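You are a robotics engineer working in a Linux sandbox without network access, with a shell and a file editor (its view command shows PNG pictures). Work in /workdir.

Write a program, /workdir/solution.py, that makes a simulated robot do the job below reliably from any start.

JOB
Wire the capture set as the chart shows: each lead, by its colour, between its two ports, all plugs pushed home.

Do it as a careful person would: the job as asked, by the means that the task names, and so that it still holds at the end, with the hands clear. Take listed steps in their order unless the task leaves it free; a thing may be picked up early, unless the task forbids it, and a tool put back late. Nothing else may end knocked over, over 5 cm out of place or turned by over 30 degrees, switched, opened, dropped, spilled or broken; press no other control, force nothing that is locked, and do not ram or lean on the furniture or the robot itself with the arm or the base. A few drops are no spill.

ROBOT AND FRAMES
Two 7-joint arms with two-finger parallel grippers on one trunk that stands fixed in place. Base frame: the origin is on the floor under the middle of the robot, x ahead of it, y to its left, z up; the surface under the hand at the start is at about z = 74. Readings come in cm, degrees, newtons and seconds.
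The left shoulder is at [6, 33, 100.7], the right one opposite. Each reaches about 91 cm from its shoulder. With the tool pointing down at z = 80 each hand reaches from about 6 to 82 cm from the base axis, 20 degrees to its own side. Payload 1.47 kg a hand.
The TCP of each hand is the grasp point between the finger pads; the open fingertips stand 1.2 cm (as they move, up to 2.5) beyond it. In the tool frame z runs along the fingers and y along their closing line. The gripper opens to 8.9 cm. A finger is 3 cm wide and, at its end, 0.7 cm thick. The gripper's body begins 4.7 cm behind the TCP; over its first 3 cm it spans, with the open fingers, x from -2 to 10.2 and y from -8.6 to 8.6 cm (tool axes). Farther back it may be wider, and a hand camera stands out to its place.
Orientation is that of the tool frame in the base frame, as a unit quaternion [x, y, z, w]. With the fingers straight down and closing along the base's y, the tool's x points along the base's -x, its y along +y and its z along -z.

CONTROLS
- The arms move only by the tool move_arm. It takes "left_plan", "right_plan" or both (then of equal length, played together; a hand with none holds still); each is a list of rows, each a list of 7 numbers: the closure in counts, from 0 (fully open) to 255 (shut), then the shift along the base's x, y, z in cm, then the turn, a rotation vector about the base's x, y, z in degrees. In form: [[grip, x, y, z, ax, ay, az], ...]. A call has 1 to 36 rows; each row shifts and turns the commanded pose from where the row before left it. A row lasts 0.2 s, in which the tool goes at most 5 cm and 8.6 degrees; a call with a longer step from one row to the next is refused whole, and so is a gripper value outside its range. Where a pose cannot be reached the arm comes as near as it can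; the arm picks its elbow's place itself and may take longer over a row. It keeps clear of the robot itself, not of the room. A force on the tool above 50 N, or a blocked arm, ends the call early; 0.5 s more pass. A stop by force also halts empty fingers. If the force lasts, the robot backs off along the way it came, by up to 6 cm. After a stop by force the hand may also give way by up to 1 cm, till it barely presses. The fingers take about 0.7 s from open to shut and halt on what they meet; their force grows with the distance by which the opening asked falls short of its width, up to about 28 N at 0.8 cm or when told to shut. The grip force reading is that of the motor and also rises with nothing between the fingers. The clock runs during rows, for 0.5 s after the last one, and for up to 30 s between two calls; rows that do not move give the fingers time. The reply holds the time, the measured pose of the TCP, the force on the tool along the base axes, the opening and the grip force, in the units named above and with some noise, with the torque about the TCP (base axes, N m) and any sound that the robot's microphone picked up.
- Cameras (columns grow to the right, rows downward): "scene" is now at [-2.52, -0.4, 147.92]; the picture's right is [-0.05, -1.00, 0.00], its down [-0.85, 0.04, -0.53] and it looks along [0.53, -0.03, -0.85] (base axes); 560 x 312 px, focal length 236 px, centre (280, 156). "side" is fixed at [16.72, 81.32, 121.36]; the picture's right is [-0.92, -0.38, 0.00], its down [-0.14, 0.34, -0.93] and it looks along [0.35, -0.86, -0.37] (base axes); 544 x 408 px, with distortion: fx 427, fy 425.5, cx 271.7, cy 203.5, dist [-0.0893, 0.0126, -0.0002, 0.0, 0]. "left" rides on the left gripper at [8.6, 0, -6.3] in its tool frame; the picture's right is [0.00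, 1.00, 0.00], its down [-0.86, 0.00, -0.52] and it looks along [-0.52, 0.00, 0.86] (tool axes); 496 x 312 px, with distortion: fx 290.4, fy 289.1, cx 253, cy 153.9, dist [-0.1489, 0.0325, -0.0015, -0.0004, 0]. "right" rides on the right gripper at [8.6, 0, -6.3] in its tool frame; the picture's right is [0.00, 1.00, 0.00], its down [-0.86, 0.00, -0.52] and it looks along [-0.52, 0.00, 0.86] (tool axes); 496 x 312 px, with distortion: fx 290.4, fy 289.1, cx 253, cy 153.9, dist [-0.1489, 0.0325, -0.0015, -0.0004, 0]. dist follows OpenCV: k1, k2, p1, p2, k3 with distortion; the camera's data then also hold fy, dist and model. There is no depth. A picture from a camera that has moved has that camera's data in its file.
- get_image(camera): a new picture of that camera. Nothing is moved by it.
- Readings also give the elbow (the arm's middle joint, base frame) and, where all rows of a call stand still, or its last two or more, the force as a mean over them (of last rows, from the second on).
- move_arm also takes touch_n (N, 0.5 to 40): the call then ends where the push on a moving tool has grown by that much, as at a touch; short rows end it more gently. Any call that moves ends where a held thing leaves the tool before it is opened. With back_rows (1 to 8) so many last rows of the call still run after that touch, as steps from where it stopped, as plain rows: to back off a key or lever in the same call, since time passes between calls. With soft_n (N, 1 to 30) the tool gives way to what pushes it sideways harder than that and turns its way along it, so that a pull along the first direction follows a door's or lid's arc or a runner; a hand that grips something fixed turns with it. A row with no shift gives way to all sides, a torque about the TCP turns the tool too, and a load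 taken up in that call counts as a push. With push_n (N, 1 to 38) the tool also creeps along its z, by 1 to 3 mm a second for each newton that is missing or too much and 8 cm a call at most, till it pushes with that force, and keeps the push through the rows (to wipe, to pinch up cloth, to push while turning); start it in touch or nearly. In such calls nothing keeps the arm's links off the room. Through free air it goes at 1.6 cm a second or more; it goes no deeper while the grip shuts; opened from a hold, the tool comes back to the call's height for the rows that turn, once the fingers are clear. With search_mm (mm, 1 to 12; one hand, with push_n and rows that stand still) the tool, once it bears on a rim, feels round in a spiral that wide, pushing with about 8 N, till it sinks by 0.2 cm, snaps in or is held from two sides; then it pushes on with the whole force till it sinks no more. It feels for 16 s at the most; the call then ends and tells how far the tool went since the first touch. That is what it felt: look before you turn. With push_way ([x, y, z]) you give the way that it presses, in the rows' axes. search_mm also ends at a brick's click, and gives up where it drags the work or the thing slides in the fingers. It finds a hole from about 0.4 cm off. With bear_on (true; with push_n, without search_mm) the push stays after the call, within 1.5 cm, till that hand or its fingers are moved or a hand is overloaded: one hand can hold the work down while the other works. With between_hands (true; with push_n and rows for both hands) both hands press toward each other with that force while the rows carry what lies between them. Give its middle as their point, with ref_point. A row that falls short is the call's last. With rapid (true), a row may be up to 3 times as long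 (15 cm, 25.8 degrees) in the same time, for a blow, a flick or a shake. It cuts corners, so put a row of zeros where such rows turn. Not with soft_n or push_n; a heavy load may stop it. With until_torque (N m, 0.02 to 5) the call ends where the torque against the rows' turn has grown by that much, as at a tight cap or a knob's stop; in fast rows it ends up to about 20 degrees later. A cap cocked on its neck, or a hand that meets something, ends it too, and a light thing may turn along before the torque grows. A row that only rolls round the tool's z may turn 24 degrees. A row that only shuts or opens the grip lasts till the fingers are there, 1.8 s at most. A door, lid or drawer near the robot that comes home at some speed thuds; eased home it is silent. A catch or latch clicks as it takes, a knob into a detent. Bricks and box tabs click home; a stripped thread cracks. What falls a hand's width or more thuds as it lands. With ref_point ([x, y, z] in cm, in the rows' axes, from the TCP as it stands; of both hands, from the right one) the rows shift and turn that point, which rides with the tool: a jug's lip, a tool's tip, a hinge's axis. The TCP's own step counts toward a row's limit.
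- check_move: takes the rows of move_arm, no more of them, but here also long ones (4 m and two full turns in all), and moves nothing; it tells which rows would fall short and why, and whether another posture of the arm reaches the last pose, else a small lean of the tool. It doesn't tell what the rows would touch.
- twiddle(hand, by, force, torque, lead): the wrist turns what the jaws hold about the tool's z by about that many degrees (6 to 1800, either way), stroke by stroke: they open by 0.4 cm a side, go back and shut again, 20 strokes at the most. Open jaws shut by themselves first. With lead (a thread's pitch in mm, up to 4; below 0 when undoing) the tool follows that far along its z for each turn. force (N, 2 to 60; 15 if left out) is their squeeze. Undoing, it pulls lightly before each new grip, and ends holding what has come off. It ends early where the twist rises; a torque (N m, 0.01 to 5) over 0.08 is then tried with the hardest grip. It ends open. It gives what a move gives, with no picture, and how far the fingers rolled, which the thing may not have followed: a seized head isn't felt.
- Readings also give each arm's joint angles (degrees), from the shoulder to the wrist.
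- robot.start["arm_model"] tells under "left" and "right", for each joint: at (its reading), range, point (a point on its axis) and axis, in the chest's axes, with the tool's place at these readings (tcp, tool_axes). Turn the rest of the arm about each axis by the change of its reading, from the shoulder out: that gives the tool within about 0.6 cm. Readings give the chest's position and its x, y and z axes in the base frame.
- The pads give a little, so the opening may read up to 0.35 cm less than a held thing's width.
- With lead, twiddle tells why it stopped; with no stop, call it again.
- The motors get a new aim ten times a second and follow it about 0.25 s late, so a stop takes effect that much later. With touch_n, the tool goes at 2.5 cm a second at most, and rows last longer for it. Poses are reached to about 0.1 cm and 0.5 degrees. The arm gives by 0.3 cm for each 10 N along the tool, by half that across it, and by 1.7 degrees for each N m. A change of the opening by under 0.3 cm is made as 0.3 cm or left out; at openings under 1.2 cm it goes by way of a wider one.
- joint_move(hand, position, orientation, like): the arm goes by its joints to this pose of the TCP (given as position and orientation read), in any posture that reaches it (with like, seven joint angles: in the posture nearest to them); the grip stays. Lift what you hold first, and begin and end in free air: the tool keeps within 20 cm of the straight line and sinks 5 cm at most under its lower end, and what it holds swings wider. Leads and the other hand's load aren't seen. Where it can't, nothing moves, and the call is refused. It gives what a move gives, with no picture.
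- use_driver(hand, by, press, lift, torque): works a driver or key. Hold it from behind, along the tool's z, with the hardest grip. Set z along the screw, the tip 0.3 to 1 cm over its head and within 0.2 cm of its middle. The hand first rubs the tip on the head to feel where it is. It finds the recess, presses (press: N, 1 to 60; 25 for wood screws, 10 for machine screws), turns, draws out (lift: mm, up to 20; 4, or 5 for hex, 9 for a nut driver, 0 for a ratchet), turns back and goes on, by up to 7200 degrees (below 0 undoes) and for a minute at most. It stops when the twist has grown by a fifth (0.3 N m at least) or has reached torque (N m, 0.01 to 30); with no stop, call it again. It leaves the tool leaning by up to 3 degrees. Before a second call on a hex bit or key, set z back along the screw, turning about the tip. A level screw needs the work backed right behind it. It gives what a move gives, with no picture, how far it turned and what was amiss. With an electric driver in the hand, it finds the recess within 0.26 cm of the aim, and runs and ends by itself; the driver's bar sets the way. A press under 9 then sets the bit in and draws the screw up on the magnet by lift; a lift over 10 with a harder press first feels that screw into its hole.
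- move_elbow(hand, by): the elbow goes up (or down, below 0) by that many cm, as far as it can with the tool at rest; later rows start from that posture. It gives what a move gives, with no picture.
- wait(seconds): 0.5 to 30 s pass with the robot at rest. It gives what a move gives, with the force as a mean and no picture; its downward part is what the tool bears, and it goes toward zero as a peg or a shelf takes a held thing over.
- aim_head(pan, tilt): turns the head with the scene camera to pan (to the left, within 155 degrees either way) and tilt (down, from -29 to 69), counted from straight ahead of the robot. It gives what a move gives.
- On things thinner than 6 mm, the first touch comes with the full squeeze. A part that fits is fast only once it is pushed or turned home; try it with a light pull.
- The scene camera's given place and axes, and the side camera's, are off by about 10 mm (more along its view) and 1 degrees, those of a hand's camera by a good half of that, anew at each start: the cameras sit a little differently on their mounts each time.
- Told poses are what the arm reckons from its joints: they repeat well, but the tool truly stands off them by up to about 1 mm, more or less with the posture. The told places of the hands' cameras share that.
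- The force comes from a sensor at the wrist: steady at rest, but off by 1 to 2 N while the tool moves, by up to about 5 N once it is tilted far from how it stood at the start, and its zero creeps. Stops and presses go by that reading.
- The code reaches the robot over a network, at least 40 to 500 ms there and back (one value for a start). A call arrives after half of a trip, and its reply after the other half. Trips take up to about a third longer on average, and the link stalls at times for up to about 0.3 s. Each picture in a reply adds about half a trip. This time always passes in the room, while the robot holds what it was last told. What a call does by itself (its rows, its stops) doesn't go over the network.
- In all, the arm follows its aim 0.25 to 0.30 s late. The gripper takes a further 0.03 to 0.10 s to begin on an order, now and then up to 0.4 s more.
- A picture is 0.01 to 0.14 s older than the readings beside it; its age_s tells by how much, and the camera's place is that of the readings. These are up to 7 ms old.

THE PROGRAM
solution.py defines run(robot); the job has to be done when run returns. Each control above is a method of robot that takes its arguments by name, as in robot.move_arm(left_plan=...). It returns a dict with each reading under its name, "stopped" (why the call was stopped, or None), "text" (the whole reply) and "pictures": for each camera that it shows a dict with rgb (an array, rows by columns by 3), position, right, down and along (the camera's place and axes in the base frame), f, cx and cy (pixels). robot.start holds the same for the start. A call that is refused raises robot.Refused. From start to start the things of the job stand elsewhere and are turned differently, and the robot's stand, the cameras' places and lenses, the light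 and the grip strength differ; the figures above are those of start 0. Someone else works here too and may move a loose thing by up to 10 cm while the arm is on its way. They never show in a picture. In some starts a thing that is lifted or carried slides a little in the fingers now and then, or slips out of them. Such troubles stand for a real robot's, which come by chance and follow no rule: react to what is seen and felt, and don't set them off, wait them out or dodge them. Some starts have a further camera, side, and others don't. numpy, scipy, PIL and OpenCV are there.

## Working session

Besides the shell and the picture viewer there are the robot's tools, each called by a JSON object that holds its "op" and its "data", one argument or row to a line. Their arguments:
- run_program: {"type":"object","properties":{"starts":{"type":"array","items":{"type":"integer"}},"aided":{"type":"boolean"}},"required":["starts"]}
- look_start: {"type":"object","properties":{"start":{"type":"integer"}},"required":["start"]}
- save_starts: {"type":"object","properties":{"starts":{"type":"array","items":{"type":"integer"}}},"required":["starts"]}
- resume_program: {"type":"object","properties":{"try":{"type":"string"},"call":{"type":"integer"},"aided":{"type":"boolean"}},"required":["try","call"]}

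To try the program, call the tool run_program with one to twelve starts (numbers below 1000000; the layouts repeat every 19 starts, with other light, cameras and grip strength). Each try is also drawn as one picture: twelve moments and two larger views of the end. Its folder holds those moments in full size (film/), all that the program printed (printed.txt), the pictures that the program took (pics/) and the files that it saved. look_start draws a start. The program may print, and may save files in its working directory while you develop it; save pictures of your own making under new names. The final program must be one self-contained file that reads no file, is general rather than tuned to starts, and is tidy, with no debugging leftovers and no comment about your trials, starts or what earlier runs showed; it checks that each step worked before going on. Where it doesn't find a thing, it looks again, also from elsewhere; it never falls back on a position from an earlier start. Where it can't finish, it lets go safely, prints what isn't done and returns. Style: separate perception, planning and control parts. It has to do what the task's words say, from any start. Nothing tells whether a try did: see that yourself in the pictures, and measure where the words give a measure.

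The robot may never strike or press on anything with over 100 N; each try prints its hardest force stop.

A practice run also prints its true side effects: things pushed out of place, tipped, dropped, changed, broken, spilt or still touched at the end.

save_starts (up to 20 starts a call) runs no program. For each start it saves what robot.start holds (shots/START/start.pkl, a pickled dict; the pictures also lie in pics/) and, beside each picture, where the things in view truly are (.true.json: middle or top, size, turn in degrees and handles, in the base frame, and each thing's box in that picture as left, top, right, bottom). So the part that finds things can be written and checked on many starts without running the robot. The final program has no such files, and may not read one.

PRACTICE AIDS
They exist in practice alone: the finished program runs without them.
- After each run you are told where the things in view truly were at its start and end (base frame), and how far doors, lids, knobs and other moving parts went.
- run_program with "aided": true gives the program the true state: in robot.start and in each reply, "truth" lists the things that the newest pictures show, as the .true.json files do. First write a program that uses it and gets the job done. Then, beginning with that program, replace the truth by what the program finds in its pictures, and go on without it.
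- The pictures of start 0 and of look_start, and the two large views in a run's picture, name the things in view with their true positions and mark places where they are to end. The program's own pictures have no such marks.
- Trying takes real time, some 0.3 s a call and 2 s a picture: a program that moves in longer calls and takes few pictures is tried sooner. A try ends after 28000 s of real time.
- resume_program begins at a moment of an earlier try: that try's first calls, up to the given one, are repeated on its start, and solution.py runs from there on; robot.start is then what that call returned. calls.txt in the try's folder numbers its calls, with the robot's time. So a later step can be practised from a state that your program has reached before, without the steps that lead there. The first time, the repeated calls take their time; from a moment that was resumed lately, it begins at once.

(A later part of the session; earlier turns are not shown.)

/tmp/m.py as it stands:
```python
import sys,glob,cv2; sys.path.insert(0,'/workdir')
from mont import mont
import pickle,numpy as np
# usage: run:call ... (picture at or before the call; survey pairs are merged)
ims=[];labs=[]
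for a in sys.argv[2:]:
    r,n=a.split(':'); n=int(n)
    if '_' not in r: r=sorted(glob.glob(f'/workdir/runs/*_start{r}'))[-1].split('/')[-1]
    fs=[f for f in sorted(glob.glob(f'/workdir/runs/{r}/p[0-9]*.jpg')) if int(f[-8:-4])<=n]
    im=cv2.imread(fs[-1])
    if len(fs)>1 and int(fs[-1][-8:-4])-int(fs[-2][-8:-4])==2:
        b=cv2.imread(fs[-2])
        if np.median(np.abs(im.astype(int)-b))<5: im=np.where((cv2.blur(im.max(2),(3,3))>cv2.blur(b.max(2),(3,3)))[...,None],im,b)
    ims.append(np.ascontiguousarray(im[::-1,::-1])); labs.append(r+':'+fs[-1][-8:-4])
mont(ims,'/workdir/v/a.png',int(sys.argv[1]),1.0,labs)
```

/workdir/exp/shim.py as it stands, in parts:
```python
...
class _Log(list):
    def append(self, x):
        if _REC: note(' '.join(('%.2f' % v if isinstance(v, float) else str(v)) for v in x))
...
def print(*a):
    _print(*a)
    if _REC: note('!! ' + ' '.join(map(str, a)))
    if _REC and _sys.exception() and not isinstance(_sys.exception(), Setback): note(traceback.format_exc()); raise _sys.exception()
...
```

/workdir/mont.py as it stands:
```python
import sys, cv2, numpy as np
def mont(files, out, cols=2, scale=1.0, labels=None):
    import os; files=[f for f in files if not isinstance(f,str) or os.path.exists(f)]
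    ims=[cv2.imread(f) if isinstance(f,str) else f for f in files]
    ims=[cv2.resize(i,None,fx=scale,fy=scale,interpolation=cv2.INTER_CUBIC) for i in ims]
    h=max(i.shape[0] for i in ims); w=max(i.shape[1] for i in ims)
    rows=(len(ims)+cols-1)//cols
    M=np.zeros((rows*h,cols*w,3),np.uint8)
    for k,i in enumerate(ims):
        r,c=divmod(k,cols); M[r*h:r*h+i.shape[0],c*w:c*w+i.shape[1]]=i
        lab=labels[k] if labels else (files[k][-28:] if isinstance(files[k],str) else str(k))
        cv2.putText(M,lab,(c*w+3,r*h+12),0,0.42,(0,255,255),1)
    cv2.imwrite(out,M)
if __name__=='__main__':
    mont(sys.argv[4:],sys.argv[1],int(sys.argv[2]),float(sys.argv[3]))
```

View /workdir/v/a.png

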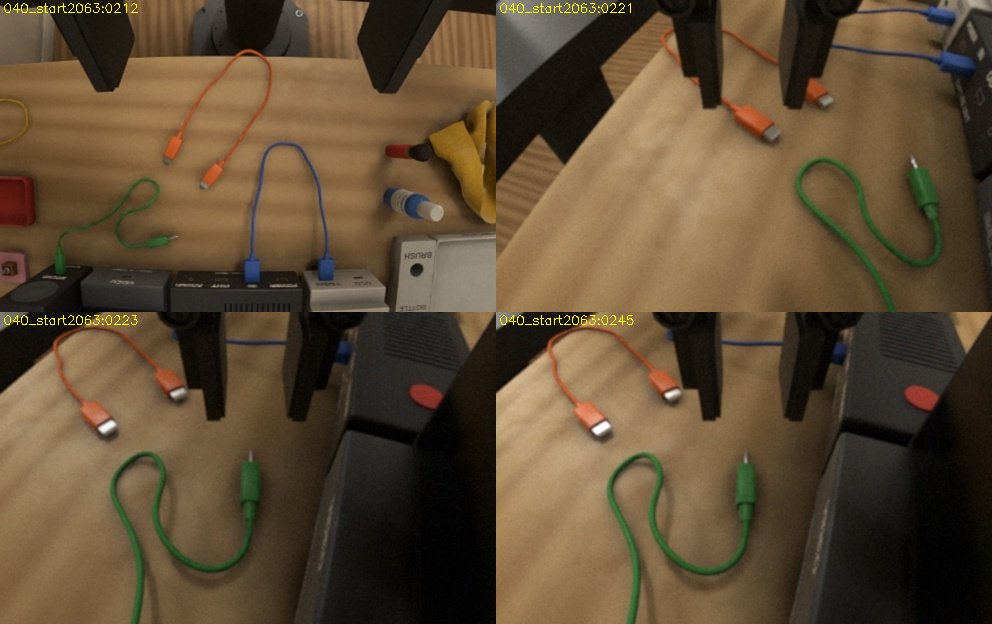

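View /workdir/runs/040_start2063/film.png

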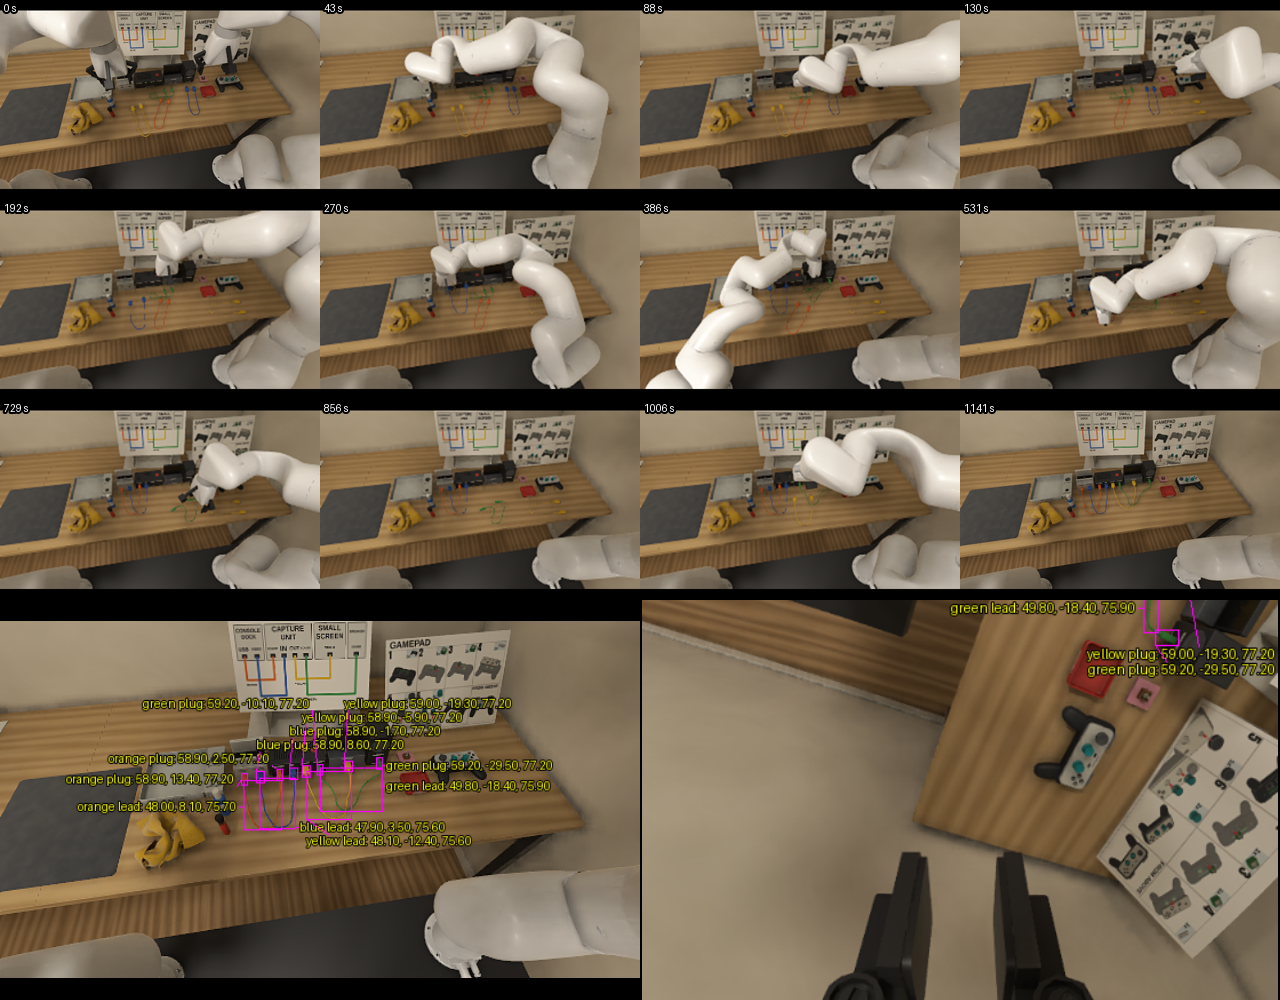

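```bash
cd /workdir && grep -E "==|seat|!!|HEARD|survey" runs/040_start2056/notes.txt | cut -c1-170; python3 /tmp/m.py 2 040_start2056:471 040_start2056:469 040_start2056:474 040_start2056:368
```

```text
  57   91.5 survey o:[[41, 3, -30], [43, 8, -30]] b:[[47, 1, 6], [48, -4, 6]] y:[[36, 27, -6], [34, 22, -6]] g:[[47, 21, 0], [47, 16, 0]]
  61   97.5 == MOVE b@22,-8,0
  85  155.3 survey o:[[41, 4, -30], [43, 8, -30]] b:[[39, -12, -6], [39, -4, -12]] y:[[35, 27, -12], [35, 22, -12]] g:[[46, 22, 6], [47, 17, 6]]
  85  155.3 == MOVE g@27,-17,-90
 108  225.2 survey o:[[41, 3, -30], [43, 8, -30]] b:[[40, -13, -6], [39, -4, -12]] y:[[35, 27, -12], [35, 22, -6]] g:[[23, -34, -90], [32, -34, -84]]
 108  225.2 == MOVE o@22,12,0
 129  275.0 survey o:[[39, 8, 6], [40, 17, 0]] b:[[39, -12, -6], [39, -4, -12]] y:[[35, 27, -6], [35, 22, -6]] g:[[23, -34, -90], [32, -34, -84]]
 129  275.0 == PLUG yellow [34.6 22.1] -6 -> 0.7
 150  318.2 HEARD snap
 154  323.0 seat 0.08 0.04 -0.59 0.01
 164  336.6 survey o:[[39, 8, 6], [40, 17, 0]] b:[[39, -4, -18], [39, -13, -12]] y:[[36, 25, 72], [50, 0, -6]] g:[[23, -34, -90], [32, -34, -84]]
 164  336.6 == PLUG yellow [36.4 25. ] 72 -> 14.1
 186  375.9 HEARD snap
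 190  380.8 seat -0.02 0.04 0.26 0.04
 196  390.2 survey o:[[40, 17, 0], [39, 8, 6]] b:[[39, -12, -6], [39, -4, -12]] g:[[23, -34, -90], [32, -34, -84]]
 196  390.2 == PLUG orange [39.6 16.8] 0 -> 33.3
 218  433.2 HEARD snap
 222  438.1 seat 0.06 0.01 -0.17 0.02
 228  444.9 survey o:[[40, 9, -66], [50, 35, 6]] b:[[39, -4, -12], [40, -13, -12]] g:[[23, -34, -90], [32, -34, -84]]
 228  444.9 == PLUG orange [39.6  9. ] -66 -> 22.4
 249  480.3 HEARD snap
 253  485.1 seat 0.05 0.01 0.04 0.03
 259  491.7 survey b:[[39, -5, -18], [40, -13, -12]] g:[[23, -34, -90], [32, -34, -84]]
 259  491.7 == MOVE b@22,20,0
 280  540.1 survey b:[[38, 26, -6], [39, 14, -6]] g:[[23, -34, -90], [32, -34, -84]]
 280  540.1 == MOVE g@22,4,0
 303  589.7 survey b:[[38, 26, -6], [39, 14, -6]] g:[[38, 9, -6], [39, 0, -6]]
 303  589.7 == PLUG green [38.3  9.2] -6 -> 9.9
 326  630.4 HEARD snap
 330  635.3 seat 0.04 0.03 0.36 0.01
 336  645.6 survey b:[[38, 26, -6], [39, 14, 0]] g:[[50, 10, 0], [39, -1, -36]]
 336  645.6 == PLUG green [39.1 -0.6] -36 -> -9.5
 358  683.3 HEARD snap
 362  688.2 seat 0.01 0.03 0.39 0.00
 368  698.3 survey b:[[39, 26, -6], [39, 14, -12]]
 368  698.3 == PLUG blue [38.5 26. ] -6 -> 28.5
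 416  787.6 HEARD snap
 420  792.4 seat 0.15 -0.00 0.03 0.00
 426  799.2 survey b:[[50, 29, 0], [39, 12, -42]]
 426  799.2 == PLUG blue [38.5 12.1] -42 -> 18.2
 447  833.4 HEARD snap
 451  838.2 seat 0.11 0.00 -0.00 0.01
 451  838.2 == INSPECT
 456  843.9 seat 0.15 0.02 -0.30 0.01
 459  846.6 seat 0.15 -0.01 0.07 0.00
 464  851.9 seat 0.07 -0.03 0.25 0.02
 469  857.0 seat 0.09 -0.02 0.02 0.01
 471  858.6 seat 0.19 -0.06 -3.64 0.01
 474  861.5 seat 0.14 0.01 0.70 0.01
 479  866.8 seat 0.15 0.03 -0.49 0.02
 484  873.6 seat 0.14 0.02 0.14 0.00
 486  878.2 !! Done: all plugs were seen home in their ports.
```

View /workdir/v/a.png

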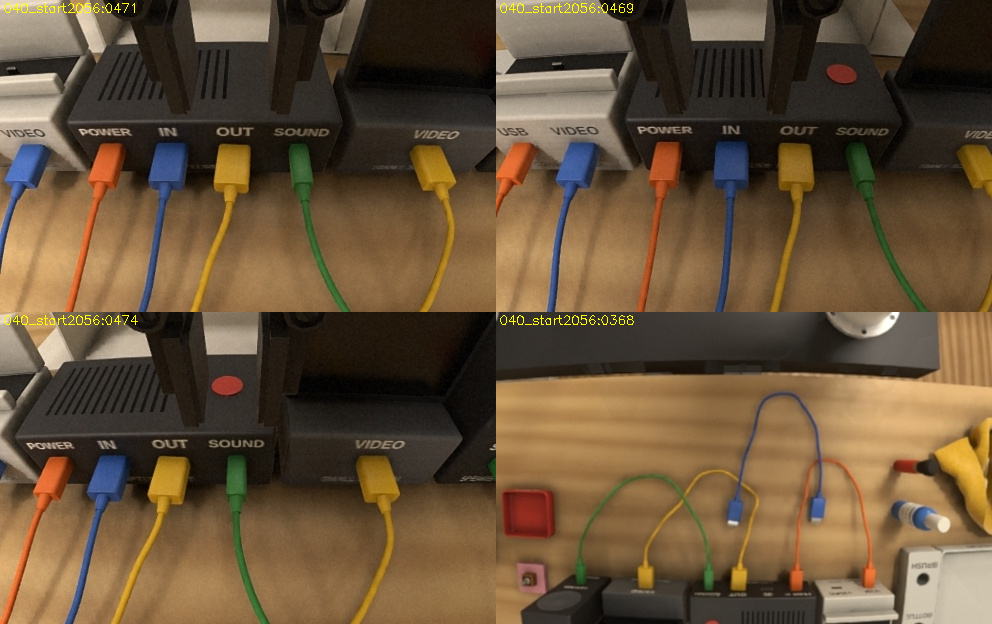

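```bash
cd /workdir && cat src/d_leads.py | sed -n '215,393p'; ls runs/040_start2056 | grep -v jpg; cat src/c_ports.py | sed -n 1,45p
```

```text
        """The cheapest courses from a plug's tail to every node: their costs and each node's forerunner."""
        cell = np.linalg.norm((self.points - plug.tail)[:, :2], axis=1).argmin()
        backward = np.flatnonzero(unit(self.MOVES) @ heading(plug.yaw)[:2] < -0.6)
        costs, forerunners, _ = dijkstra(self.graph, indices=cell * len(self.MOVES) + backward,
                                         return_predecessors=True, min_only=True)
        return costs.reshape(-1, len(self.MOVES)), forerunners

    def between(self, first, second):
        """Courses from one plug to the other, each by way of another point that has the colour."""
        count = len(self.MOVES)
        totals = first[0] + np.roll(second[0], count // 2, axis=1)
        remaining = self.plain[np.argsort(totals[self.plain].min(1))]
        while len(remaining) and np.isfinite(totals[remaining[0]].min()):
            cell, k = remaining[0], totals[remaining[0]].argmin()
            nodes = (self.back_from(first[1], cell * count + k)[::-1]
                     + self.back_from(second[1], cell * count + (k + count // 2) % count)[1:])
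            points = self.points[np.array(nodes) // count]
            remaining = remaining[cKDTree(points).query(self.points[remaining])[0] > 0.7]
            yield evenly_spaced(ndimage.gaussian_filter1d(points, 1.5, axis=0, mode="nearest"), CABLE_STEP)

    @staticmethod
    def back_from(forerunners, node):
        nodes = [node]
        while forerunners[nodes[-1]] >= 0:
            nodes.append(forerunners[nodes[-1]])
        return nodes


def find_lead(bench, colour, heaped=False):
    """The lead of this colour, if the map shows both its plugs and the cable between them. With
    heaped, one plug may lie on the other."""
    plugs = find_plugs(bench, colour)[:5]
    if len(plugs) < 2 - heaped:
        return None
    courses = Courses(bench, colour)
    coloured = bench.shares[colour] > 0.2
    pairs = itertools.combinations_with_replacement if heaped else itertools.combinations
    best, least = None, np.inf
    for (first, a), (second, b) in pairs([(plug, courses.from_plug(plug)) for plug in plugs], 2):
        for cable in courses.between(a, b):
            doubt, misfit = bench.read(courses.doubt, cable).mean(), abs(len(cable) * CABLE_STEP - CABLE_LENGTH)
            if doubt > 0.45 or misfit > 7:
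                continue
            lead = Lead(colour, [first, second], cable)
            away = cKDTree(lead.area[:, :2]).query(bench.cells[coloured][:, :2])[0]
            left_over = (away > 0.6) & (away < 6)
            fault = 10 * doubt + 0.3 * misfit + bench.shares[colour][coloured][left_over].sum() * bench.STEP ** 2
            if fault < least:
                best, least = lead, fault
    return best


SIDEWAYS = np.arange(-1.2, 1.21, 0.05)


def crosswise(cable):
    return unit(np.cross(UP, np.gradient(cable, axis=0)))


def across(view, colour, cable):
    """The shares of a colour on a short line across a cable's course, at each of its points."""
    return view.sample(view.shares[colour], cable[:, None] + SIDEWAYS[:, None] * crosswise(cable)[:, None])


def followed(view, lead, centre):
    """The lead with its cable, near a centre, shifted sideways to where a near view shows it; None
    if the view shows it elsewhere."""
    ridge = ndimage.gaussian_filter(across(view, lead.colour, lead.cable), (2, 3), mode="nearest")
    ridge *= np.exp(-SIDEWAYS ** 2 / 3)
    near = np.linalg.norm(lead.cable - centre, axis=1) < 5
    shown = near & (ridge.max(1) > 0.2)
    if shown.sum() < 0.7 * near.sum():
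        return None
    shifts = np.interp(np.arange(len(near)), np.flatnonzero(shown), SIDEWAYS[ridge.argmax(1)][shown])
    return replace(lead, cable=lead.cable + ndimage.gaussian_filter1d(shifts, 2)[:, None] * crosswise(lead.cable))


def meeting_points(lead, other):
    """The points of a lead at which another one touches or crosses it."""
    return lead.area[cKDTree(other.area[:, :2]).query(lead.area[:, :2])[0] < 0.5]


def hidden_points(view, lead, other):
    """The points of a lead that a near view shows to lie under another lead."""
    cable = evenly_spaced(lead.cable, 0.1)
    seen = view.sees(cable)
    widths = (across(view, lead.colour, cable)[:, np.abs(SIDEWAYS) < 0.5] > 0.3).sum(1)
    crossed = (across(view, other.colour, cable)[:, np.abs(SIDEWAYS) < 0.2] > 0.3).any(1)
    thin = widths < 0.5 * np.median(widths[seen]) if seen.any() else seen
    tops = np.vstack([plug.top for plug in lead.plugs])
    covered = view.sees(tops) & (view.sample(view.shares[other.colour], tops) > 0.5)
    return np.vstack([cable[seen & crossed & thin], tops[covered]])


def lies_under(view, lead, other):
    """Whether lifting a lead by its middle would lift the other: going out from the middle either
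    way, the lead passes under the other before it passes over it."""
    course = cKDTree(np.vstack([lead.plugs[0].centre, lead.cable, lead.plugs[1].centre])[:, :2])
    under, over = (course.query(points[:, :2])[1] - course.n // 2
                   for points in (hidden_points(view, lead, other), hidden_points(view, other, lead)))

    def first(crossings):
        return crossings[crossings >= 0].min(initial=course.n)

    return any(first(way * under) < first(way * over) for way in (1, -1))


def body_corners(kind):
    """The corners of a plug's moulded body in its own axes."""
    angles = np.radians(np.arange(0, 360, 30))
    bevelled = np.vstack([np.array([(1, 0.65), (0.8, 1)]) * signs for signs in itertools.product((1, -1), repeat=2)])
    section = np.c_[np.cos(angles), np.sin(angles)] if kind.round_port else bevelled
    return np.array([(x, y, z) for x in (-1, 1) for y, z in section]) * [kind.length, kind.width, kind.height] / 2


def fit_plug(view, colour, plug):
    """The plug shifted and turned on its level till its outline fits a near view, and the share of that
    outline which is amiss."""
    body = body_corners(plug.kind)
    boot = body_corners(Kind(BOOT_LENGTH, 0.65, 0.65, 0, True)) - [(plug.kind.length + BOOT_LENGTH) / 2, 0, 0]
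    scale = view.focal[0] / np.linalg.norm(plug.centre - view.origin)
    square = (view.project(plug.centre) + np.mgrid[-4 * scale:4 * scale, -4 * scale:4 * scale].reshape(2, -1).T).round()

    def moved(x, y, yaw):
        return replace(plug, centre=plug.centre + [x, y, 0], yaw=plug.yaw + yaw)

    def outside(change, part, pixels):
        edges = ConvexHull(view.project(moved(*change).points(part))).equations
        return (pixels @ edges[:, :2].T + edges[:, 2]).max(1) / scale

    change = np.zeros(3)
    for blur in (0.25, 0.15, 0.08):
        pixels = square[outside(change, body, square) < 0.6]
        seen = np.clip(4 * read_pixels(view.shares[colour], pixels) - 1.7, 0, 1)

        def misses(trial):
            beyond = np.minimum(outside(trial, body, pixels), outside(trial, boot, pixels))
            return 0.5 - 0.5 * np.tanh(beyond / blur) - seen

        fit = least_squares(misses, change, x_scale=[1, 1, 30], diff_step=1e-3, max_nfev=30)
        change = fit.x
    return moved(*change), (np.abs(fit.fun) > 0.7).sum() / max((fit.fun + seen > 0.5).sum(), 1)


def find_pitch(views, colour, plug):
    """By how much a plug's tip is raised: its axis lies in the plane that each of two views sees it in.
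    A plug that seems about level is taken to be so."""
    for _ in range(3):
        fits = [fit_plug(view, colour, plug) for view in views]
        if max(amiss for _, amiss in fits) > 0.35:
            return 0.0
        axis = unit(np.cross(*(np.cross(*(fitted.points([(0, 0, 0), (1, 0, 0)]) - view.origin))
                               for view, (fitted, _) in zip(views, fits))))
        rise = axis[2] * np.sign(axis @ heading(plug.yaw))
        plug = replace(fits[0][0], pitch=float(np.clip(np.degrees(np.arcsin(rise)), -30, 30)))
    return 0.0 if -0.5 < plug.pitch < 7.5 else plug.pitch - 1.5


def is_under_cable(view, colour, plug):
    """Whether a near view shows another lead on a plug's upper side."""
    long, wide = plug.kind.length / 2, plug.kind.width / 2 - 0.1
    top = plug.points(patch((-long, long), (-wide, wide), 0.1) + UP * plug.kind.height / 2)
    others = np.max([view.shares[other] for other in KINDS if other != colour], axis=0) > 0.5
    return view.sample(1.0 * others, top).mean() > 0.007


def seated_plug(colour, port):
    kind = KINDS[colour]
    return Plug(kind, port.place - [kind.length / 2, 0, 0], 0.0)


def standing_out(view, colour, port):
    """How far a near view shows a plug of this colour to stand out of a port; None if none is in it."""
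    seated = seated_plug(colour, port)
    fitted, amiss = fit_plug(view, colour, seated)
    out, aside, _ = seated.centre - fitted.centre
    DEBUG.append(('seat', out, aside, fitted.yaw, amiss))
    return out if amiss < 0.35 and abs(aside) < 0.4 and abs(fitted.yaw) < 15 and -0.5 < out < seated.kind.tip else None

calls.txt
film
film.png
notes.txt
pics
printed.txt
record.pkl
solution.py
# ======================================================================================
# Perception: the ports and the chart
# ======================================================================================


@dataclass(eq=False)
class Port:
    """A port. The plug in it, if any, is home while it is seen to stand out by less than leeway."""
    place: np.ndarray
    is_round: bool
    filled: bool = False
    snapped: bool = False
    leeway: float = -np.inf

    def set_filled(self, filled, snapped=False):
        self.filled, self.snapped, self.leeway = filled, snapped, -np.inf


def face_grid(x, ys, zs):
    y, z = np.meshgrid(ys, zs)
    return np.dstack([np.full_like(y, x), y, z])


def find_face(views, table, candidates):
    """The x of the devices' fronts: the upright plane on which neighbouring views agree best."""
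    details = [ndimage.gaussian_filter(v.level, 0.8) - ndimage.gaussian_filter(v.level, 3) for v in views]
    heights = table + np.arange(0.5, 5.5, 0.08)

    def agreement(x):
        total = 0.0
        for (a, first), (b, second) in itertools.pairwise(zip(views, details)):
            grid = face_grid(x, (a.origin[1] + b.origin[1]) / 2 + np.arange(-9, 9, 0.08), heights)
            p, q = (np.diff(view.sample(image, grid), axis=1) for view, image in ((a, first), (b, second)))
            total += (p * q).sum() / np.sqrt((p * p).sum() * (q * q).sum() + 1e-9)
        return total

    rough = max(candidates, key=agreement)
    return float(max(rough + np.arange(-0.2, 0.21, 0.04), key=agreement))


def port_likeness(face, scale, half_width, is_round):
    """For each point of a picture of the fronts: the share of its surroundings that is explained by
    a dark hole with a light rim."""
    z, y = np.mgrid[-0.75:0.751:1 / scale, -half_width - 0.7:half_width + 0.701:1 / scale]
    y -= y.mean()
```

```bash
cd /workdir && cat > /tmp/s1.py <<'E'
import glob,re,numpy as np
rows=[];post=[]
for f in sorted(glob.glob('/workdir/runs/0[34]*/notes.txt')):
    ins=False
    for l in open(f):
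        if '== INSPECT' in l: ins=True
        elif '==' in l: ins=False
        m=re.search(r'seat (\S+) (\S+) (\S+) (\S+)',l)
        if m: (rows if ins else post).append((f.split('/')[-2],int(l.split()[0]),*map(float,m.groups())))
for name,R in (('inspect',rows),('after push',post)):
    a=np.array([r[2:] for r in R]); print(name,len(a))
    print(' out pct',np.percentile(a[:,0],[1,5,25,50,75,95,99]).round(2))
    print(' |skew| pct',np.percentile(abs(a[:,2]),[50,75,90,95,99]).round(2))
    for r in R:
        if abs(r[4])>1.8 or r[2]>0.2: print('  ',r)
E
python3 /tmp/s1.py
```

```text
inspect 447
 out pct [-0.19 -0.07  0.01  0.07  0.12  0.22  0.3 ]
 |skew| pct [0.27 0.47 0.7  0.98 2.21]
   ('032_start1011', 426, 0.22, -0.19, -6.45, 0.08)
   ('032_start1011', 451, 0.23, -0.02, -0.36, 0.02)
   ('032_start1011', 464, 0.33, 0.0, -0.39, 0.03)
   ('032_start1011', 497, 0.34, -0.01, 0.08, 0.02)
   ('032_start1019', 521, 0.37, -0.03, 0.54, 0.02)
   ('032_start1019', 533, 0.25, -0.05, -0.06, 0.02)
   ('032_start1019', 568, 0.23, -0.05, 0.29, 0.02)
   ('032_start1055', 448, -1.58, 0.22, 20.52, 0.65)
   ('032_start1065', 589, 0.21, -0.06, 0.13, 0.0)
   ('034_start2024', 528, 2.55, -0.23, -12.7, 0.12)
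   ('034_start2027', 544, 0.24, 0.02, 0.25, 0.0)
   ('034_start2028', 594, 0.24, 0.02, 0.22, 0.05)
   ('034_start2028', 606, 0.23, 0.03, 0.1, 0.05)
   ('034_start2028', 618, 0.13, 0.01, -1.99, 0.03)
   ('034_start2028', 639, 0.24, 0.02, -0.02, 0.05)
   ('034_start2028', 653, 0.15, -0.0, -2.12, 0.02)
   ('039_start2047', 441, 0.3, 0.03, -0.24, 0.02)
   ('039_start2047', 449, 0.22, -0.01, 0.34, 0.03)
   ('039_start2047', 461, 0.23, -0.02, 0.42, 0.03)
   ('039_start2047', 466, 0.24, -0.07, 0.11, 0.03)
   ('039_start2047', 470, 0.23, -0.05, -0.13, 0.03)
   ('039_start2047', 482, 0.21, -0.04, -0.26, 0.03)
   ('039_start2047', 485, 0.23, -0.07, 0.4, 0.02)
   ('039_start2047', 497, 0.22, -0.07, 0.67, 0.02)
   ('039_start2047', 502, 0.23, -0.04, -0.53, 0.03)
   ('039_start2047', 525, 0.29, 0.0, -0.24, 0.01)
   ('039_start2047', 533, 0.21, -0.02, 0.17, 0.02)
   ('039_start2047', 536, 0.28, -0.06, -0.16, 0.04)
   ('039_start2047', 540, 0.21, -0.02, 0.12, 0.03)
   ('039_start2047', 545, 0.24, -0.03, 0.48, 0.01)
   ('039_start2047', 550, 0.22, -0.04, -0.43, 0.02)
   ('040_start2056', 471, 0.19, -0.06, -3.64, 0.01)
   ('040_start2057', 555, 0.3, -0.06, -0.09, 0.01)
   ('040_start2057', 583, 0.21, -0.05, 0.05, 0.01)
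   ('040_start2064', 523, 0.1, -0.09, -2.28, 0.02)
after push 398
 out pct [-0.16 -0.09  0.    0.05  0.11  0.21  0.26]
 |skew| pct [0.23 0.42 0.56 0.66 1.2 ]
   ('032_start1007', 379, 0.25, -0.01, 0.16, 0.12)
   ('034_start2014', 387, 0.23, 0.02, 0.18, 0.0)
   ('034_start2018', 289, 0.22, -0.02, -0.22, 0.02)
   ('034_start2018', 320, 0.25, -0.05, 0.51, 0.04)
   ('034_start2021', 528, 0.22, 0.02, 0.88, 0.0)
   ('034_start2027', 383, 0.21, 0.08, 0.15, 0.04)
   ('034_start2027', 514, 0.25, 0.03, 0.14, 0.0)
   ('037_start2022', 104, 0.06, 0.08, 2.4, 0.13)
   ('037_start2022', 162, -0.06, 0.04, 2.23, 0.15)
   ('039_start2036', 268, 0.21, 0.02, 0.51, 0.01)
   ('039_start2047', 319, 0.28, 0.02, -0.2, 0.0)
   ('039_start2047', 436, 0.24, -0.05, 0.01, 0.01)
   ('039_start2048', 251, 0.21, -0.0, 0.43, 0.01)
   ('040_start2054', 200, 0.27, -0.06, -0.0, 0.05)
   ('040_start2057', 231, 0.26, -0.06, -0.06, 0.03)
   ('040_start2057', 450, 0.21, -0.04, 0.45, 0.0)
   ('040_start2057', 549, 0.26, 0.16, -0.48, 0.02)
   ('040_start2059', 373, 0.21, 0.06, -0.49, 0.01)
   ('040_start2070', 261, 0.21, 0.01, 0.36, 0.0)
   ('040_start2070', 337, 0.21, 0.0, -0.25, 0.02)
   ('040_start2070', 421, 0.21, 0.01, 0.45, 0.01)
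   ('040_start2070', 452, 0.27, 0.03, 0.19, 0.02)
   ('040_start2070', 516, 0.31, 0.03, 0.15, 0.02)
```

```bash
cd /workdir && grep -h HEARD runs/0[234]*/notes.txt | awk '{$1="";$2="";print}' | sort | uniq -c | sort -rn | head; grep -B3 -A1 "HEARD pop" runs/0[34]*/notes.txt | grep -E "==|HEARD" | cut -c1-150 | head -40; for s in 2057 2059 2062; do echo; echo $s; grep -B7 -A3 '!! Setback' runs/040_start$s/notes.txt | cut -c1-200; done; grep -c extra runs/040*/notes.txt
```

```text
    688   HEARD snap
     35   HEARD pop
      2   HEARD thud, thud
      2   HEARD thud
      1   HEARD pop, pop
runs/032_start1055/notes.txt- 428  807.2 == INSPECT
runs/032_start1055/notes.txt: 431  812.5 HEARD pop, pop
runs/034_start2024/notes.txt: 410  819.4 HEARD pop
runs/037_start2022/notes.txt- 158 1053.4 == UNPLUG orange 18.4
runs/037_start2022/notes.txt: 166 1069.5 HEARD pop
runs/037_start2022/notes.txt- 247 1190.9 == UNPLUG orange 18.4
runs/037_start2022/notes.txt: 255 1206.9 HEARD pop
runs/037_start2022/notes.txt- 336 1327.7 == UNPLUG orange 18.4
runs/037_start2022/notes.txt: 344 1343.8 HEARD pop
runs/040_start2063/notes.txt- 271  453.0 == UNPLUG green -29.6
runs/040_start2063/notes.txt: 280  476.3 HEARD pop

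2057
 498  944.0    eased [-1.  0. -1.]
 498  944.0 felt [-0.18 -0.01 -0.09] [-0.02  0.   -0.02]
 501  947.4 seat 0.13 -0.01 -0.00 0.03
 507  953.8 survey y:[[38, 4, 0], [50, 15, 0]]
 507  953.8 == PLUG yellow [38.3  4. ] 0 -> 0.8
 513  960.8 stereo 13 -2.76
 513  960.8 fit left [38.2   3.91 74.56] 0.76 0.03 [-0.1  -0.09  0.07]
 516  967.4 !! Setback: the fingers met something beside the plug.
 523  975.2 survey y:[[38, 2, -42], [50, 14, -6]]
 523  975.2 == PLUG yellow [38.   2.2] -42 -> 0.8
 530  984.7 stereo -13 -2.14

2059
   6   13.3 mount left [ 0.29 -0.69 -0.45 -0.71 -0.01  0.07] -0.45
  47   93.0 face 60.01 table 73.88 z 77.17 y [33.39 28.59 22.49 18.29 14.09  9.89  0.69 -9.51]
  51   97.3 survey o:[[55, 4, 12], [54, 8, 12]] b:[[53, -5, 0], [53, -9, 0]] y:[[44, 22, 6], [44, 17, 6]] g:[[54, 23, 6], [54, 19, 6]]
  55  106.9 cross ('green', 'yellow') {('green', 'yellow')}
  55  106.9 9.19 2824 g@37,-17,-90 o@32,30,0 Y o@32,24,0 O b@32,22,0 g@32,2,0 G B
  55  106.9 == MOVE g@37,-17,-90
  61  120.6 mount right [ 0.16  0.59 -0.46 -0.34 -0.4   0.34] -0.46
  73  150.1 !! Setback: there is no steady place to take the cable.
  79  158.5 survey o:[[54, 8, 12], [55, 3, 12]] b:[[54, -5, 0], [53, -10, -6]] y:[[44, 22, 6], [44, 17, 6]] g:[[54, 23, 6], [54, 18, 0]]
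  83  164.2 cross ('green', 'yellow') {('green', 'yellow')}
  83  164.2 18.76 19900 b@37,-17,-90 y~30,0 g@32,-8,0 y@32,16,0 o@32,28,0 y@32,10,0 Y o@32,24,0 O b@32,12,0 B g@32,2,0 G

2062
 414  673.1    step [-0.84 -0.83 79.26] [-0.  0.  0.] False
 415  674.3    step [-0.56 -0.79 79.26] [-0.  0.  0.] False
 416  675.4    step [-0.44 -0.74 79.19] [-4. -0.  1.] False
 417  676.6    step [-0.43 -0.71 79.11] [-10.  -1.   1.] False
 418  677.8    step [-0.42 -0.71 79.12] [-15.  -1.   2.] False
 419  678.9    step [-0.41 -0.71 79.12] [-21.  -1.   3.] False
 420  680.1    eased [-2.  0. -1.]
 424  688.4 !! Setback: the plug does not go into its port.
 432  697.3 survey y:[[40, -8, -24], [38, -13, -24]]
 432  697.3 5.95 23 Y
 432  697.3 == PLUG yellow [40.  -8.4] -24 -> -0.9
runs/040_start2052/notes.txt:0
runs/040_start2054/notes.txt:1
runs/040_start2056/notes.txt:2
runs/040_start2057/notes.txt:0
runs/040_start2059/notes.txt:2
runs/040_start2060/notes.txt:2
runs/040_start2062/notes.txt:0
runs/040_start2063/notes.txt:4
runs/040_start2064/notes.txt:2
runs/040_start2066/notes.txt:2
runs/040_start2068/notes.txt:1
runs/040_start2070/notes.txt:1
```

```bash
cd /workdir && sed -n 1,330p src/e_plan.py
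```

```text
# ======================================================================================
# Planning: postures
# ======================================================================================


def within_reach(side, points, way=-UP):
    """Whether this hand, pointing that way, reaches the points and stays clear of the robot itself."""
    span = np.linalg.norm(points - way * WRIST_BEHIND_TCP - SHOULDER * [1, SIDES[side], 1], axis=-1)
    clear = (from_other_arm(side, points) > 20) & (points[..., 0] > NEAREST_X)
    return (span > WRIST_REACH[0]) & (span < WRIST_REACH[1]) & clear


def from_other_arm(side, points):
    return np.linalg.norm((points - SHOULDER * [1, -SIDES[side], 1])[..., :2], axis=-1)


def glide_steps(start, end, step, turn):
    """The number of equal steps from one pose to another, and the shift and the turn of each."""
    shift, swing = end[0] - start[0], (end[1] * start[1].inv()).as_rotvec(degrees=True)
    count = int(max(1, np.ceil(np.linalg.norm(shift) / step), np.ceil(np.linalg.norm(swing) / turn)))
    return count, shift / count, swing / count


class Kinematics:
    """An arm's joints, for many postures at once. Like the arm itself, they follow the tool with the
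    least turning."""
    EASY_LOW = np.array([-60, -90, -10, 25, -100, -30, -155.0])
    EASY_HIGH = np.array([130, 90, -10, 160, 100, 150, 155.0])
    ELBOW_ROOM = (12.0, 52.0)
    LEVER = 20.0

    def __init__(self, side, start):
        model, chest, chest_axes = start["arm_model"][side], start["chest position"], np.array(start["chest axes"])
        self.side = side
        self.zero = np.array(model["at"], float)
        self.points = np.array(model["point"]) @ chest_axes + chest
        self.axes = unit(np.array(model["axis"]) @ chest_axes)
        self.tcp = np.array(model["tcp"]) @ chest_axes + chest
        self.tool = (np.array(model["tool_axes"]) @ chest_axes).T
        self.low, self.high = np.array(model["range"], float).T + [[2], [-2]]

    def chain(self, postures):
        """The tool's place and axes, and each joint's axis as a point and a direction."""
        turns = Rotation.from_rotvec((self.axes * (postures - self.zero)[..., None]).reshape(-1, 3), degrees=True)
        turns = turns.as_matrix().reshape(len(postures), -1, 3, 3)
        frame, shift, points, axes = np.tile(np.eye(3), (len(postures), 1, 1)), 0, [], []
        for k, (point, axis) in enumerate(zip(self.points, self.axes)):
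            points.append(frame @ point + shift)
            axes.append(frame @ axis)
            frame = frame @ turns[:, k]
            shift = points[-1] - frame @ point
        return frame @ self.tcp + shift, frame @ self.tool, np.stack(points, 1), np.stack(axes, 1)

    def lowest(self, first, last):
        """How low the hand comes while the joints turn evenly from one posture to another."""
        tcp, tool, _, _ = self.chain(np.linspace(first, last, 25))
        return (tcp[:, 2:] + tool[:, 2] @ HAND_CORNERS.T).min()

    def forward(self, postures, pose):
        """By how much the tool misses a pose; a point on each joint's axis; how each joint moves the tool."""
        tcp, tool, points, axes = self.chain(postures)
        askew = (pose[1] * Rotation.from_matrix(tool).inv()).as_rotvec()
        return (np.c_[pose[0] - tcp, self.LEVER * askew], points,
                np.concatenate([np.cross(axes, tcp[:, None] - points), self.LEVER * axes], 2))

    def toward(self, postures, pose, free):
        """The postures after one step toward a pose with the free joints."""
        miss, _, effects = self.forward(postures, pose)
        effects = effects * free[..., None]
        damped = effects.transpose(0, 2, 1) @ effects + np.eye(6)
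        step = np.degrees(effects @ np.linalg.solve(damped, miss[..., None]))[..., 0]
        return postures + step / np.maximum(np.abs(step).max(1, keepdims=True) / 25, 1)

    def follow(self, postures, pose):
        for _ in range(2):
            wished = self.toward(postures, pose, np.ones_like(postures))
            postures = np.clip(wished, self.low, self.high)
            if (postures != wished).any():
                postures = np.clip(self.toward(postures, pose, postures == wished), self.low, self.high)
        return postures

    def effort(self, postures, pose):
        """How hard each posture is on the arm: over 100 where it falls short or crowds something."""
        miss, points, _ = self.forward(postures, pose)
        strain = (postures - np.clip(postures, self.EASY_LOW, self.EASY_HIGH)) * [1, 1, 0.2, 1, 1, 1, 1]
        at_stop = np.maximum(6 - np.minimum(postures - self.low, self.high - postures), 0)
        elbow = points[:, 3, 1] * SIDES[self.side]
        elbow_out = np.maximum(self.ELBOW_ROOM[0] - elbow, elbow - self.ELBOW_ROOM[1])
        crowded = (elbow_out > 0) | (from_other_arm(self.side, np.vstack([points[0, 5], pose[0]])).min() < 17)
        return (np.linalg.norm(strain, axis=1) + 3 * at_stop.max(1) + 3 * np.maximum(elbow_out + 8, 0)
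                + 300 * np.linalg.norm(miss, axis=1) + 100 * crowded)

    def postures(self, pose):
        """Postures that hold the tool at a pose, with the elbow swung from far on one side to far on the other."""
        pair, onward, found = np.array([[45.0, 0, -10, 100, 0, 80, 0]] * 2), np.outer([1, -1], np.eye(7)[2]), []
        for _ in range(16):
            pair = self.toward(pair, pose, np.arange(7) != 2)
        for _ in range(14):
            found.append(pair)
            idle = np.linalg.svd(self.forward(pair, pose)[2])[0][..., -1]
            onward = idle * np.sign((idle * onward).sum(1, keepdims=True))
            pair = self.toward(pair + 14 * onward, pose, np.ones(7))
        found = np.array([pair[0] for pair in found[:0:-1]] + [pair[1] for pair in found])
        return np.c_[found[:, :-1], wrap(found[:, -1])]

    def course(self, poses):
        """The posture to begin in for going through the poses, and the greatest effort on the way.
        A posture counts as hard where one that differs a little from it would fail."""
        postures = first = self.follow(np.clip(self.postures(poses[0]), self.low, self.high), poses[0])
        efforts = self.effort(postures, poses[0])
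        for start, end in itertools.pairwise(poses):
            count, shift, swing = glide_steps(start, end, 8, 15)
            for k in range(1, count + 1) if efforts.min() < 100 else []:
                pose = start[0] + k * shift, Rotation.from_rotvec(k * swing, degrees=True) * start[1]
                postures = self.follow(postures, pose)
                efforts = np.maximum(efforts, self.effort(postures, pose))
        efforts = np.maximum(efforts, np.minimum(0.7 * ndimage.maximum_filter1d(efforts, 3), 80))
        return first[efforts.argmin()], efforts.min()


def above(bench, pose, extra=0.0):
    """The pose, raised to where the hand passes over everything on the bench. With extra height, a far
    pose is also drawn in, to stay within reach."""
    rise = max(bench.height + TALLEST + 5 + extra - pose[0][2], 0)
    return raised(pose, rise, back=0.5 * min(rise, extra) * (pose[0][0] > 40))


def raised(pose, height, back=0.0):
    return pose[0] + [-back, 0, height], pose[1]


def tilted(pose, pivot, angle):
    """A pose that faces along x, turned nose up about a point."""
    turn = Rotation.from_euler("y", -angle, degrees=True)
    return pivot + turn.apply(pose[0] - pivot), turn * pose[1]


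def camera_pose(place, yaw, tilt):
    """The tool's pose that puts its camera at a place, looking tilt degrees ahead of straight down."""
    rotation = tool_rotation(yaw, tilt - 31)
    return place - rotation.apply(CAMERA_ORIGIN), rotation


# ======================================================================================
# Planning: grasps
# ======================================================================================

PLUG_PITCH = 5.0
PLUG_PLAY = 1.2


def plug_grasp(plug):
    """The tool's pose that holds a plug from behind, the fingers just short of its front and its underside."""
    lean = np.radians(PLUG_PITCH)
    ahead = FINGERTIP * np.sin(lean) + FINGER_HALF_WIDTH * np.cos(lean)
    below = FINGERTIP * np.cos(lean) + FINGER_HALF_WIDTH * np.sin(lean)
    offset = [plug.kind.length / 2 - 0.5 - ahead, 0, below + 0.13 - plug.kind.height / 2]
    return plug.points(offset), tool_rotation(plug.yaw, plug.pitch + PLUG_PITCH)


def home_grasp(colour, port):
    """The tool's pose that holds a plug home in its port."""
    return plug_grasp(seated_plug(colour, port))


def hands_for_plug(colour, plug, port):
    poses = plug_grasp(plug), home_grasp(colour, port)
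    return {side for side in SIDES if all(within_reach(side, at, turn.apply([0, 0, 1])) for at, turn in poses)}


def finger_zone(plug):
    """The part of the bench that has to be bare for taking a plug."""
    side = (plug.kind.width + PLUG_PLAY) / 2 + FINGER_THICKNESS
    return placed(patch((-2.2, 2.0), (-side, side), 0.5), plug.centre, plug.yaw)


def overhead_cost(bench, from_clutter, point, yaw, gap):
    """How badly the gripper's body and camera crowd other things when the fingers are down at a point."""
    side = 4.6 + 0.45 * gap
    outline = np.vstack([patch((-2, 2), (-side, side), 1), patch((-10.2, -2), (-2.5, 2.5), 1)])
    room = bench.read(from_clutter, placed(outline, point, yaw))
    return 3 * max(1.2 - room.min(), 0) + 3 * np.sqrt((room < 0.1).sum())


def tightness(room):
    """The cost of coming down on a cable with only this much room beside the fingers."""
    return np.where(room < 0.15, np.inf, 8 * np.maximum(0.5 - room, 0))


@dataclass
class Pinch:
    """A place to take a cable, with the tool's yaw, the fingers' opening, the outline that they cover,
    and the way from there into the cable's bend."""
    point: np.ndarray
    yaw: float
    gap: float
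    jaws: np.ndarray
    inward: float
    off_middle: float
    cost: float

    @property
    def askew(self):
        """By how much the way into the bend is off the fingers' closing line."""
        return (self.inward - self.yaw) % 180 - 90

    def pose(self, height):
        """The tool's pose with the fingertips this far above the bench."""
        return self.point + UP * (height + FINGERTIP - CABLE_LEVEL), tool_rotation(self.yaw)

    def is_near(self, other, within=2.5, turn=50):
        return np.linalg.norm(self.point - other.point) < within and abs(wrap(self.yaw - other.yaw)) < turn


def cable_places(lead, most_off_middle):
    """Places about the middle of a lead's cable: each a point, the ways along the cable and into its bend,
    the distance from the middle, and the parts of the lead that lie farther on. A loop is shunned, as it
    would stay on the finger inside it, but a fold is taken by both its strands."""
    count, span, area, looped = len(lead.cable), int(FINGER_HALF_WIDTH / CABLE_STEP), lead.area, lead.looped

    def farther_on(k):
        return np.delete(area, np.s_[max(k - 5 * span, 0):min(k + 5 * span, count)], 0)

    for k in range(2 * span, count - 2 * span, 2):
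        before, here, after = lead.cable[[k - span, k, k + span]]
        off_middle = abs(k - count // 2) * CABLE_STEP
        if off_middle <= most_off_middle and not looped[k]:
            yield (before + 2 * here + after) / 4, bearing(after - before), lead.inward, off_middle, farther_on(k)
    if lead.fold:
        point, along = lead.fold
        yield point, along, along + 90, 2.0, farther_on(int(np.median(np.flatnonzero(looped))))


def find_pinches(bench, lead, from_clutter, from_others, most_off_middle):
    """The places on a lead's cable where the fingers find room, the best first."""
    own, square, pinches = cKDTree(lead.cable[:, :2]), patch((-1, 1), (-1, 1)), []
    for point, along, inward, off_middle, rest in cable_places(lead, most_off_middle):
        far = cKDTree(rest[:, :2])
        for gap in (1.4, 1.8, 2.2) if point[0] >= bench.front - 0.5 else ():
            jaws = placed(square * [FINGER_HALF_WIDTH, gap / 2 + FINGER_THICKNESS, 0], point, along)
            pads = placed(square[np.abs(square[:, 1]) == 1] * [FINGER_HALF_WIDTH, gap / 2, 0], point, along)
            room = min(bench.read(from_others, jaws).min(), far.query(jaws[:, :2])[0].min() - CABLE_RADIUS)
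            own_room = own.query(pads[:, :2])[0].min() - CABLE_RADIUS
            cost = (0.4 * min(off_middle, 4 + 0.2 * off_middle) + tightness(room)
                    + tightness(own_room + 0.25) - 0.5 * own_room)
            if np.isfinite(cost):
                for yaw in (along, along + 180):
                    overhead = overhead_cost(bench, from_clutter, point, yaw, gap)
                    pinches.append(Pinch(point, yaw, gap, jaws, inward, off_middle, cost + overhead))
    return sorted(pinches, key=lambda pinch: pinch.cost)


def free_spot(bench, colour, port):
    """Where to put down a plug that is drawn out of a port: the place behind it with the most room."""
    room = bench.distance_to((bench.bare < 0.5) & (ndimage.maximum_filter(bench.shares[colour], 5) < 0.1))
    plugs = [Plug(KINDS[colour], np.array([*(port.place + shift)[:2], bench.height + KINDS[colour].height / 2]), 0.0)
             for shift in patch((-17, -10), (-6, 6), 1)]

    def worth(plug):
        return min(bench.read(room, finger_zone(plug)).min(), 3) - 0.1 * abs(plug.centre - port.place)[1]

    return max(plugs, key=worth)


# ======================================================================================
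# Planning: moving a lead
# ======================================================================================

HANG = 20.5
HANG_HALF_WIDTH = 5.5
LAID_REACH = 17.7
LAID_SPREAD = 9.0
MOST_ASKEW = 40


def plain_lead(colour, plugs):
    """A lead whose cable lies in a plain U behind two plugs."""
    first, second = (plug.tail for plug in plugs)
    depth = (CABLE_LENGTH - 0.5 * np.linalg.norm(first - second)) / 2
    angles = np.linspace(0, np.pi, 60)[:, None]
    cable = ((first + second) / 2 + np.cos(angles) * (first - second) / 2
             - np.abs(np.sin(angles)) ** 0.8 * depth * heading(plugs[0].yaw))
    return Lead(colour, plugs, evenly_spaced(cable, CABLE_STEP))


@dataclass(eq=False)
class Site:
    """A place to carry a lead to: where the middle of its cable comes to lie, and the way its plugs point.
    A lead lands flat only if it hangs from near its middle and is laid down across the fingers."""
    point: np.ndarray
    yaw: float
    most_off_middle = 3.0

    def outcome(self, lead):
        centres = placed([(LAID_REACH - 0.4, side * LAID_SPREAD / 2, 0) for side in (1, -1)], self.point, self.yaw)
        return plain_lead(lead.colour, [Plug(KINDS[lead.colour], centre, self.yaw) for centre in centres])

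    def reached(self, side, points):
        """For each point of a cable, whether this hand can take it here."""
        poses = self.point + np.array([UP * FINGERTIP, heading(self.yaw) * LAID_REACH + UP * (HANG + 8)])
        lifted = np.array([points + UP * FINGERTIP, points + [6, 0, HANG + 8]])
        return within_reach(side, poses).all() & within_reach(side, lifted).all(0)

    @staticmethod
    def awkwardness(pinch):
        return 0.025 * max(abs(pinch.askew) - 25, 0)

    def courses(self, lead, pinch, bench, from_clutter):
        """The courses that may be taken, each with its cost: the tool may swing either way round, and rise
        to one side so that the hanging lead keeps clear of other things. A lead that is laid aslant to the
        fingers veers, and is aimed the other way by as much."""
        askew = np.clip(pinch.askew, -MOST_ASKEW, MOST_ASKEW)
        aim = Site(self.point, self.yaw - 0.18 * askew)
        short = wrap(aim.yaw - pinch.inward + pinch.askew - askew)
        for swing, aside in itertools.product((short, short - np.copysign(360, short)), (0, 3.5, -3.5, 7, -7)):
            peel, over, _ = course = aim.course(lead, pinch, swing, aside)
            hanging = np.array([at + turn.apply(patch((-HANG_HALF_WIDTH, HANG_HALF_WIDTH), (0, 0), 1))
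                                for at, turn in peel + over])
            room = bench.read(from_clutter, np.linspace(hanging[:-1], hanging[1:], 6)).min()
            if not aside or peel[-1][0][0] > max(bench.front + 4.5, NEAREST_X + 2.5):
                yield abs(swing) / 300 + 0.08 * abs(aside) + max(3 - room, 0), course

    def course(self, lead, pinch, swing=0.0, aside=0.0):
        """The tool's poses for peeling a lead off the bench, taking it over, and laying it down plugs first."""
        start = pinch.pose(0)[0]
        to_plugs = (np.mean([plug.centre for plug in lead.plugs], axis=0) - pinch.point) * [1, 1, 0]
        top = HANG + pinch.off_middle + 5 + max(CABLE_LENGTH - 1 - len(lead.cable) * CABLE_STEP, 0)
        rise = [to_plugs, aside * heading(bearing(to_plugs) + 90), UP * top]
        peel = [(start + np.dot(shares, rise), tool_rotation(pinch.yaw))
                for shares in ((0.15, 0.6, 0.37), (0.5, 1, 0.76), (0.6, 1, 1))]
```

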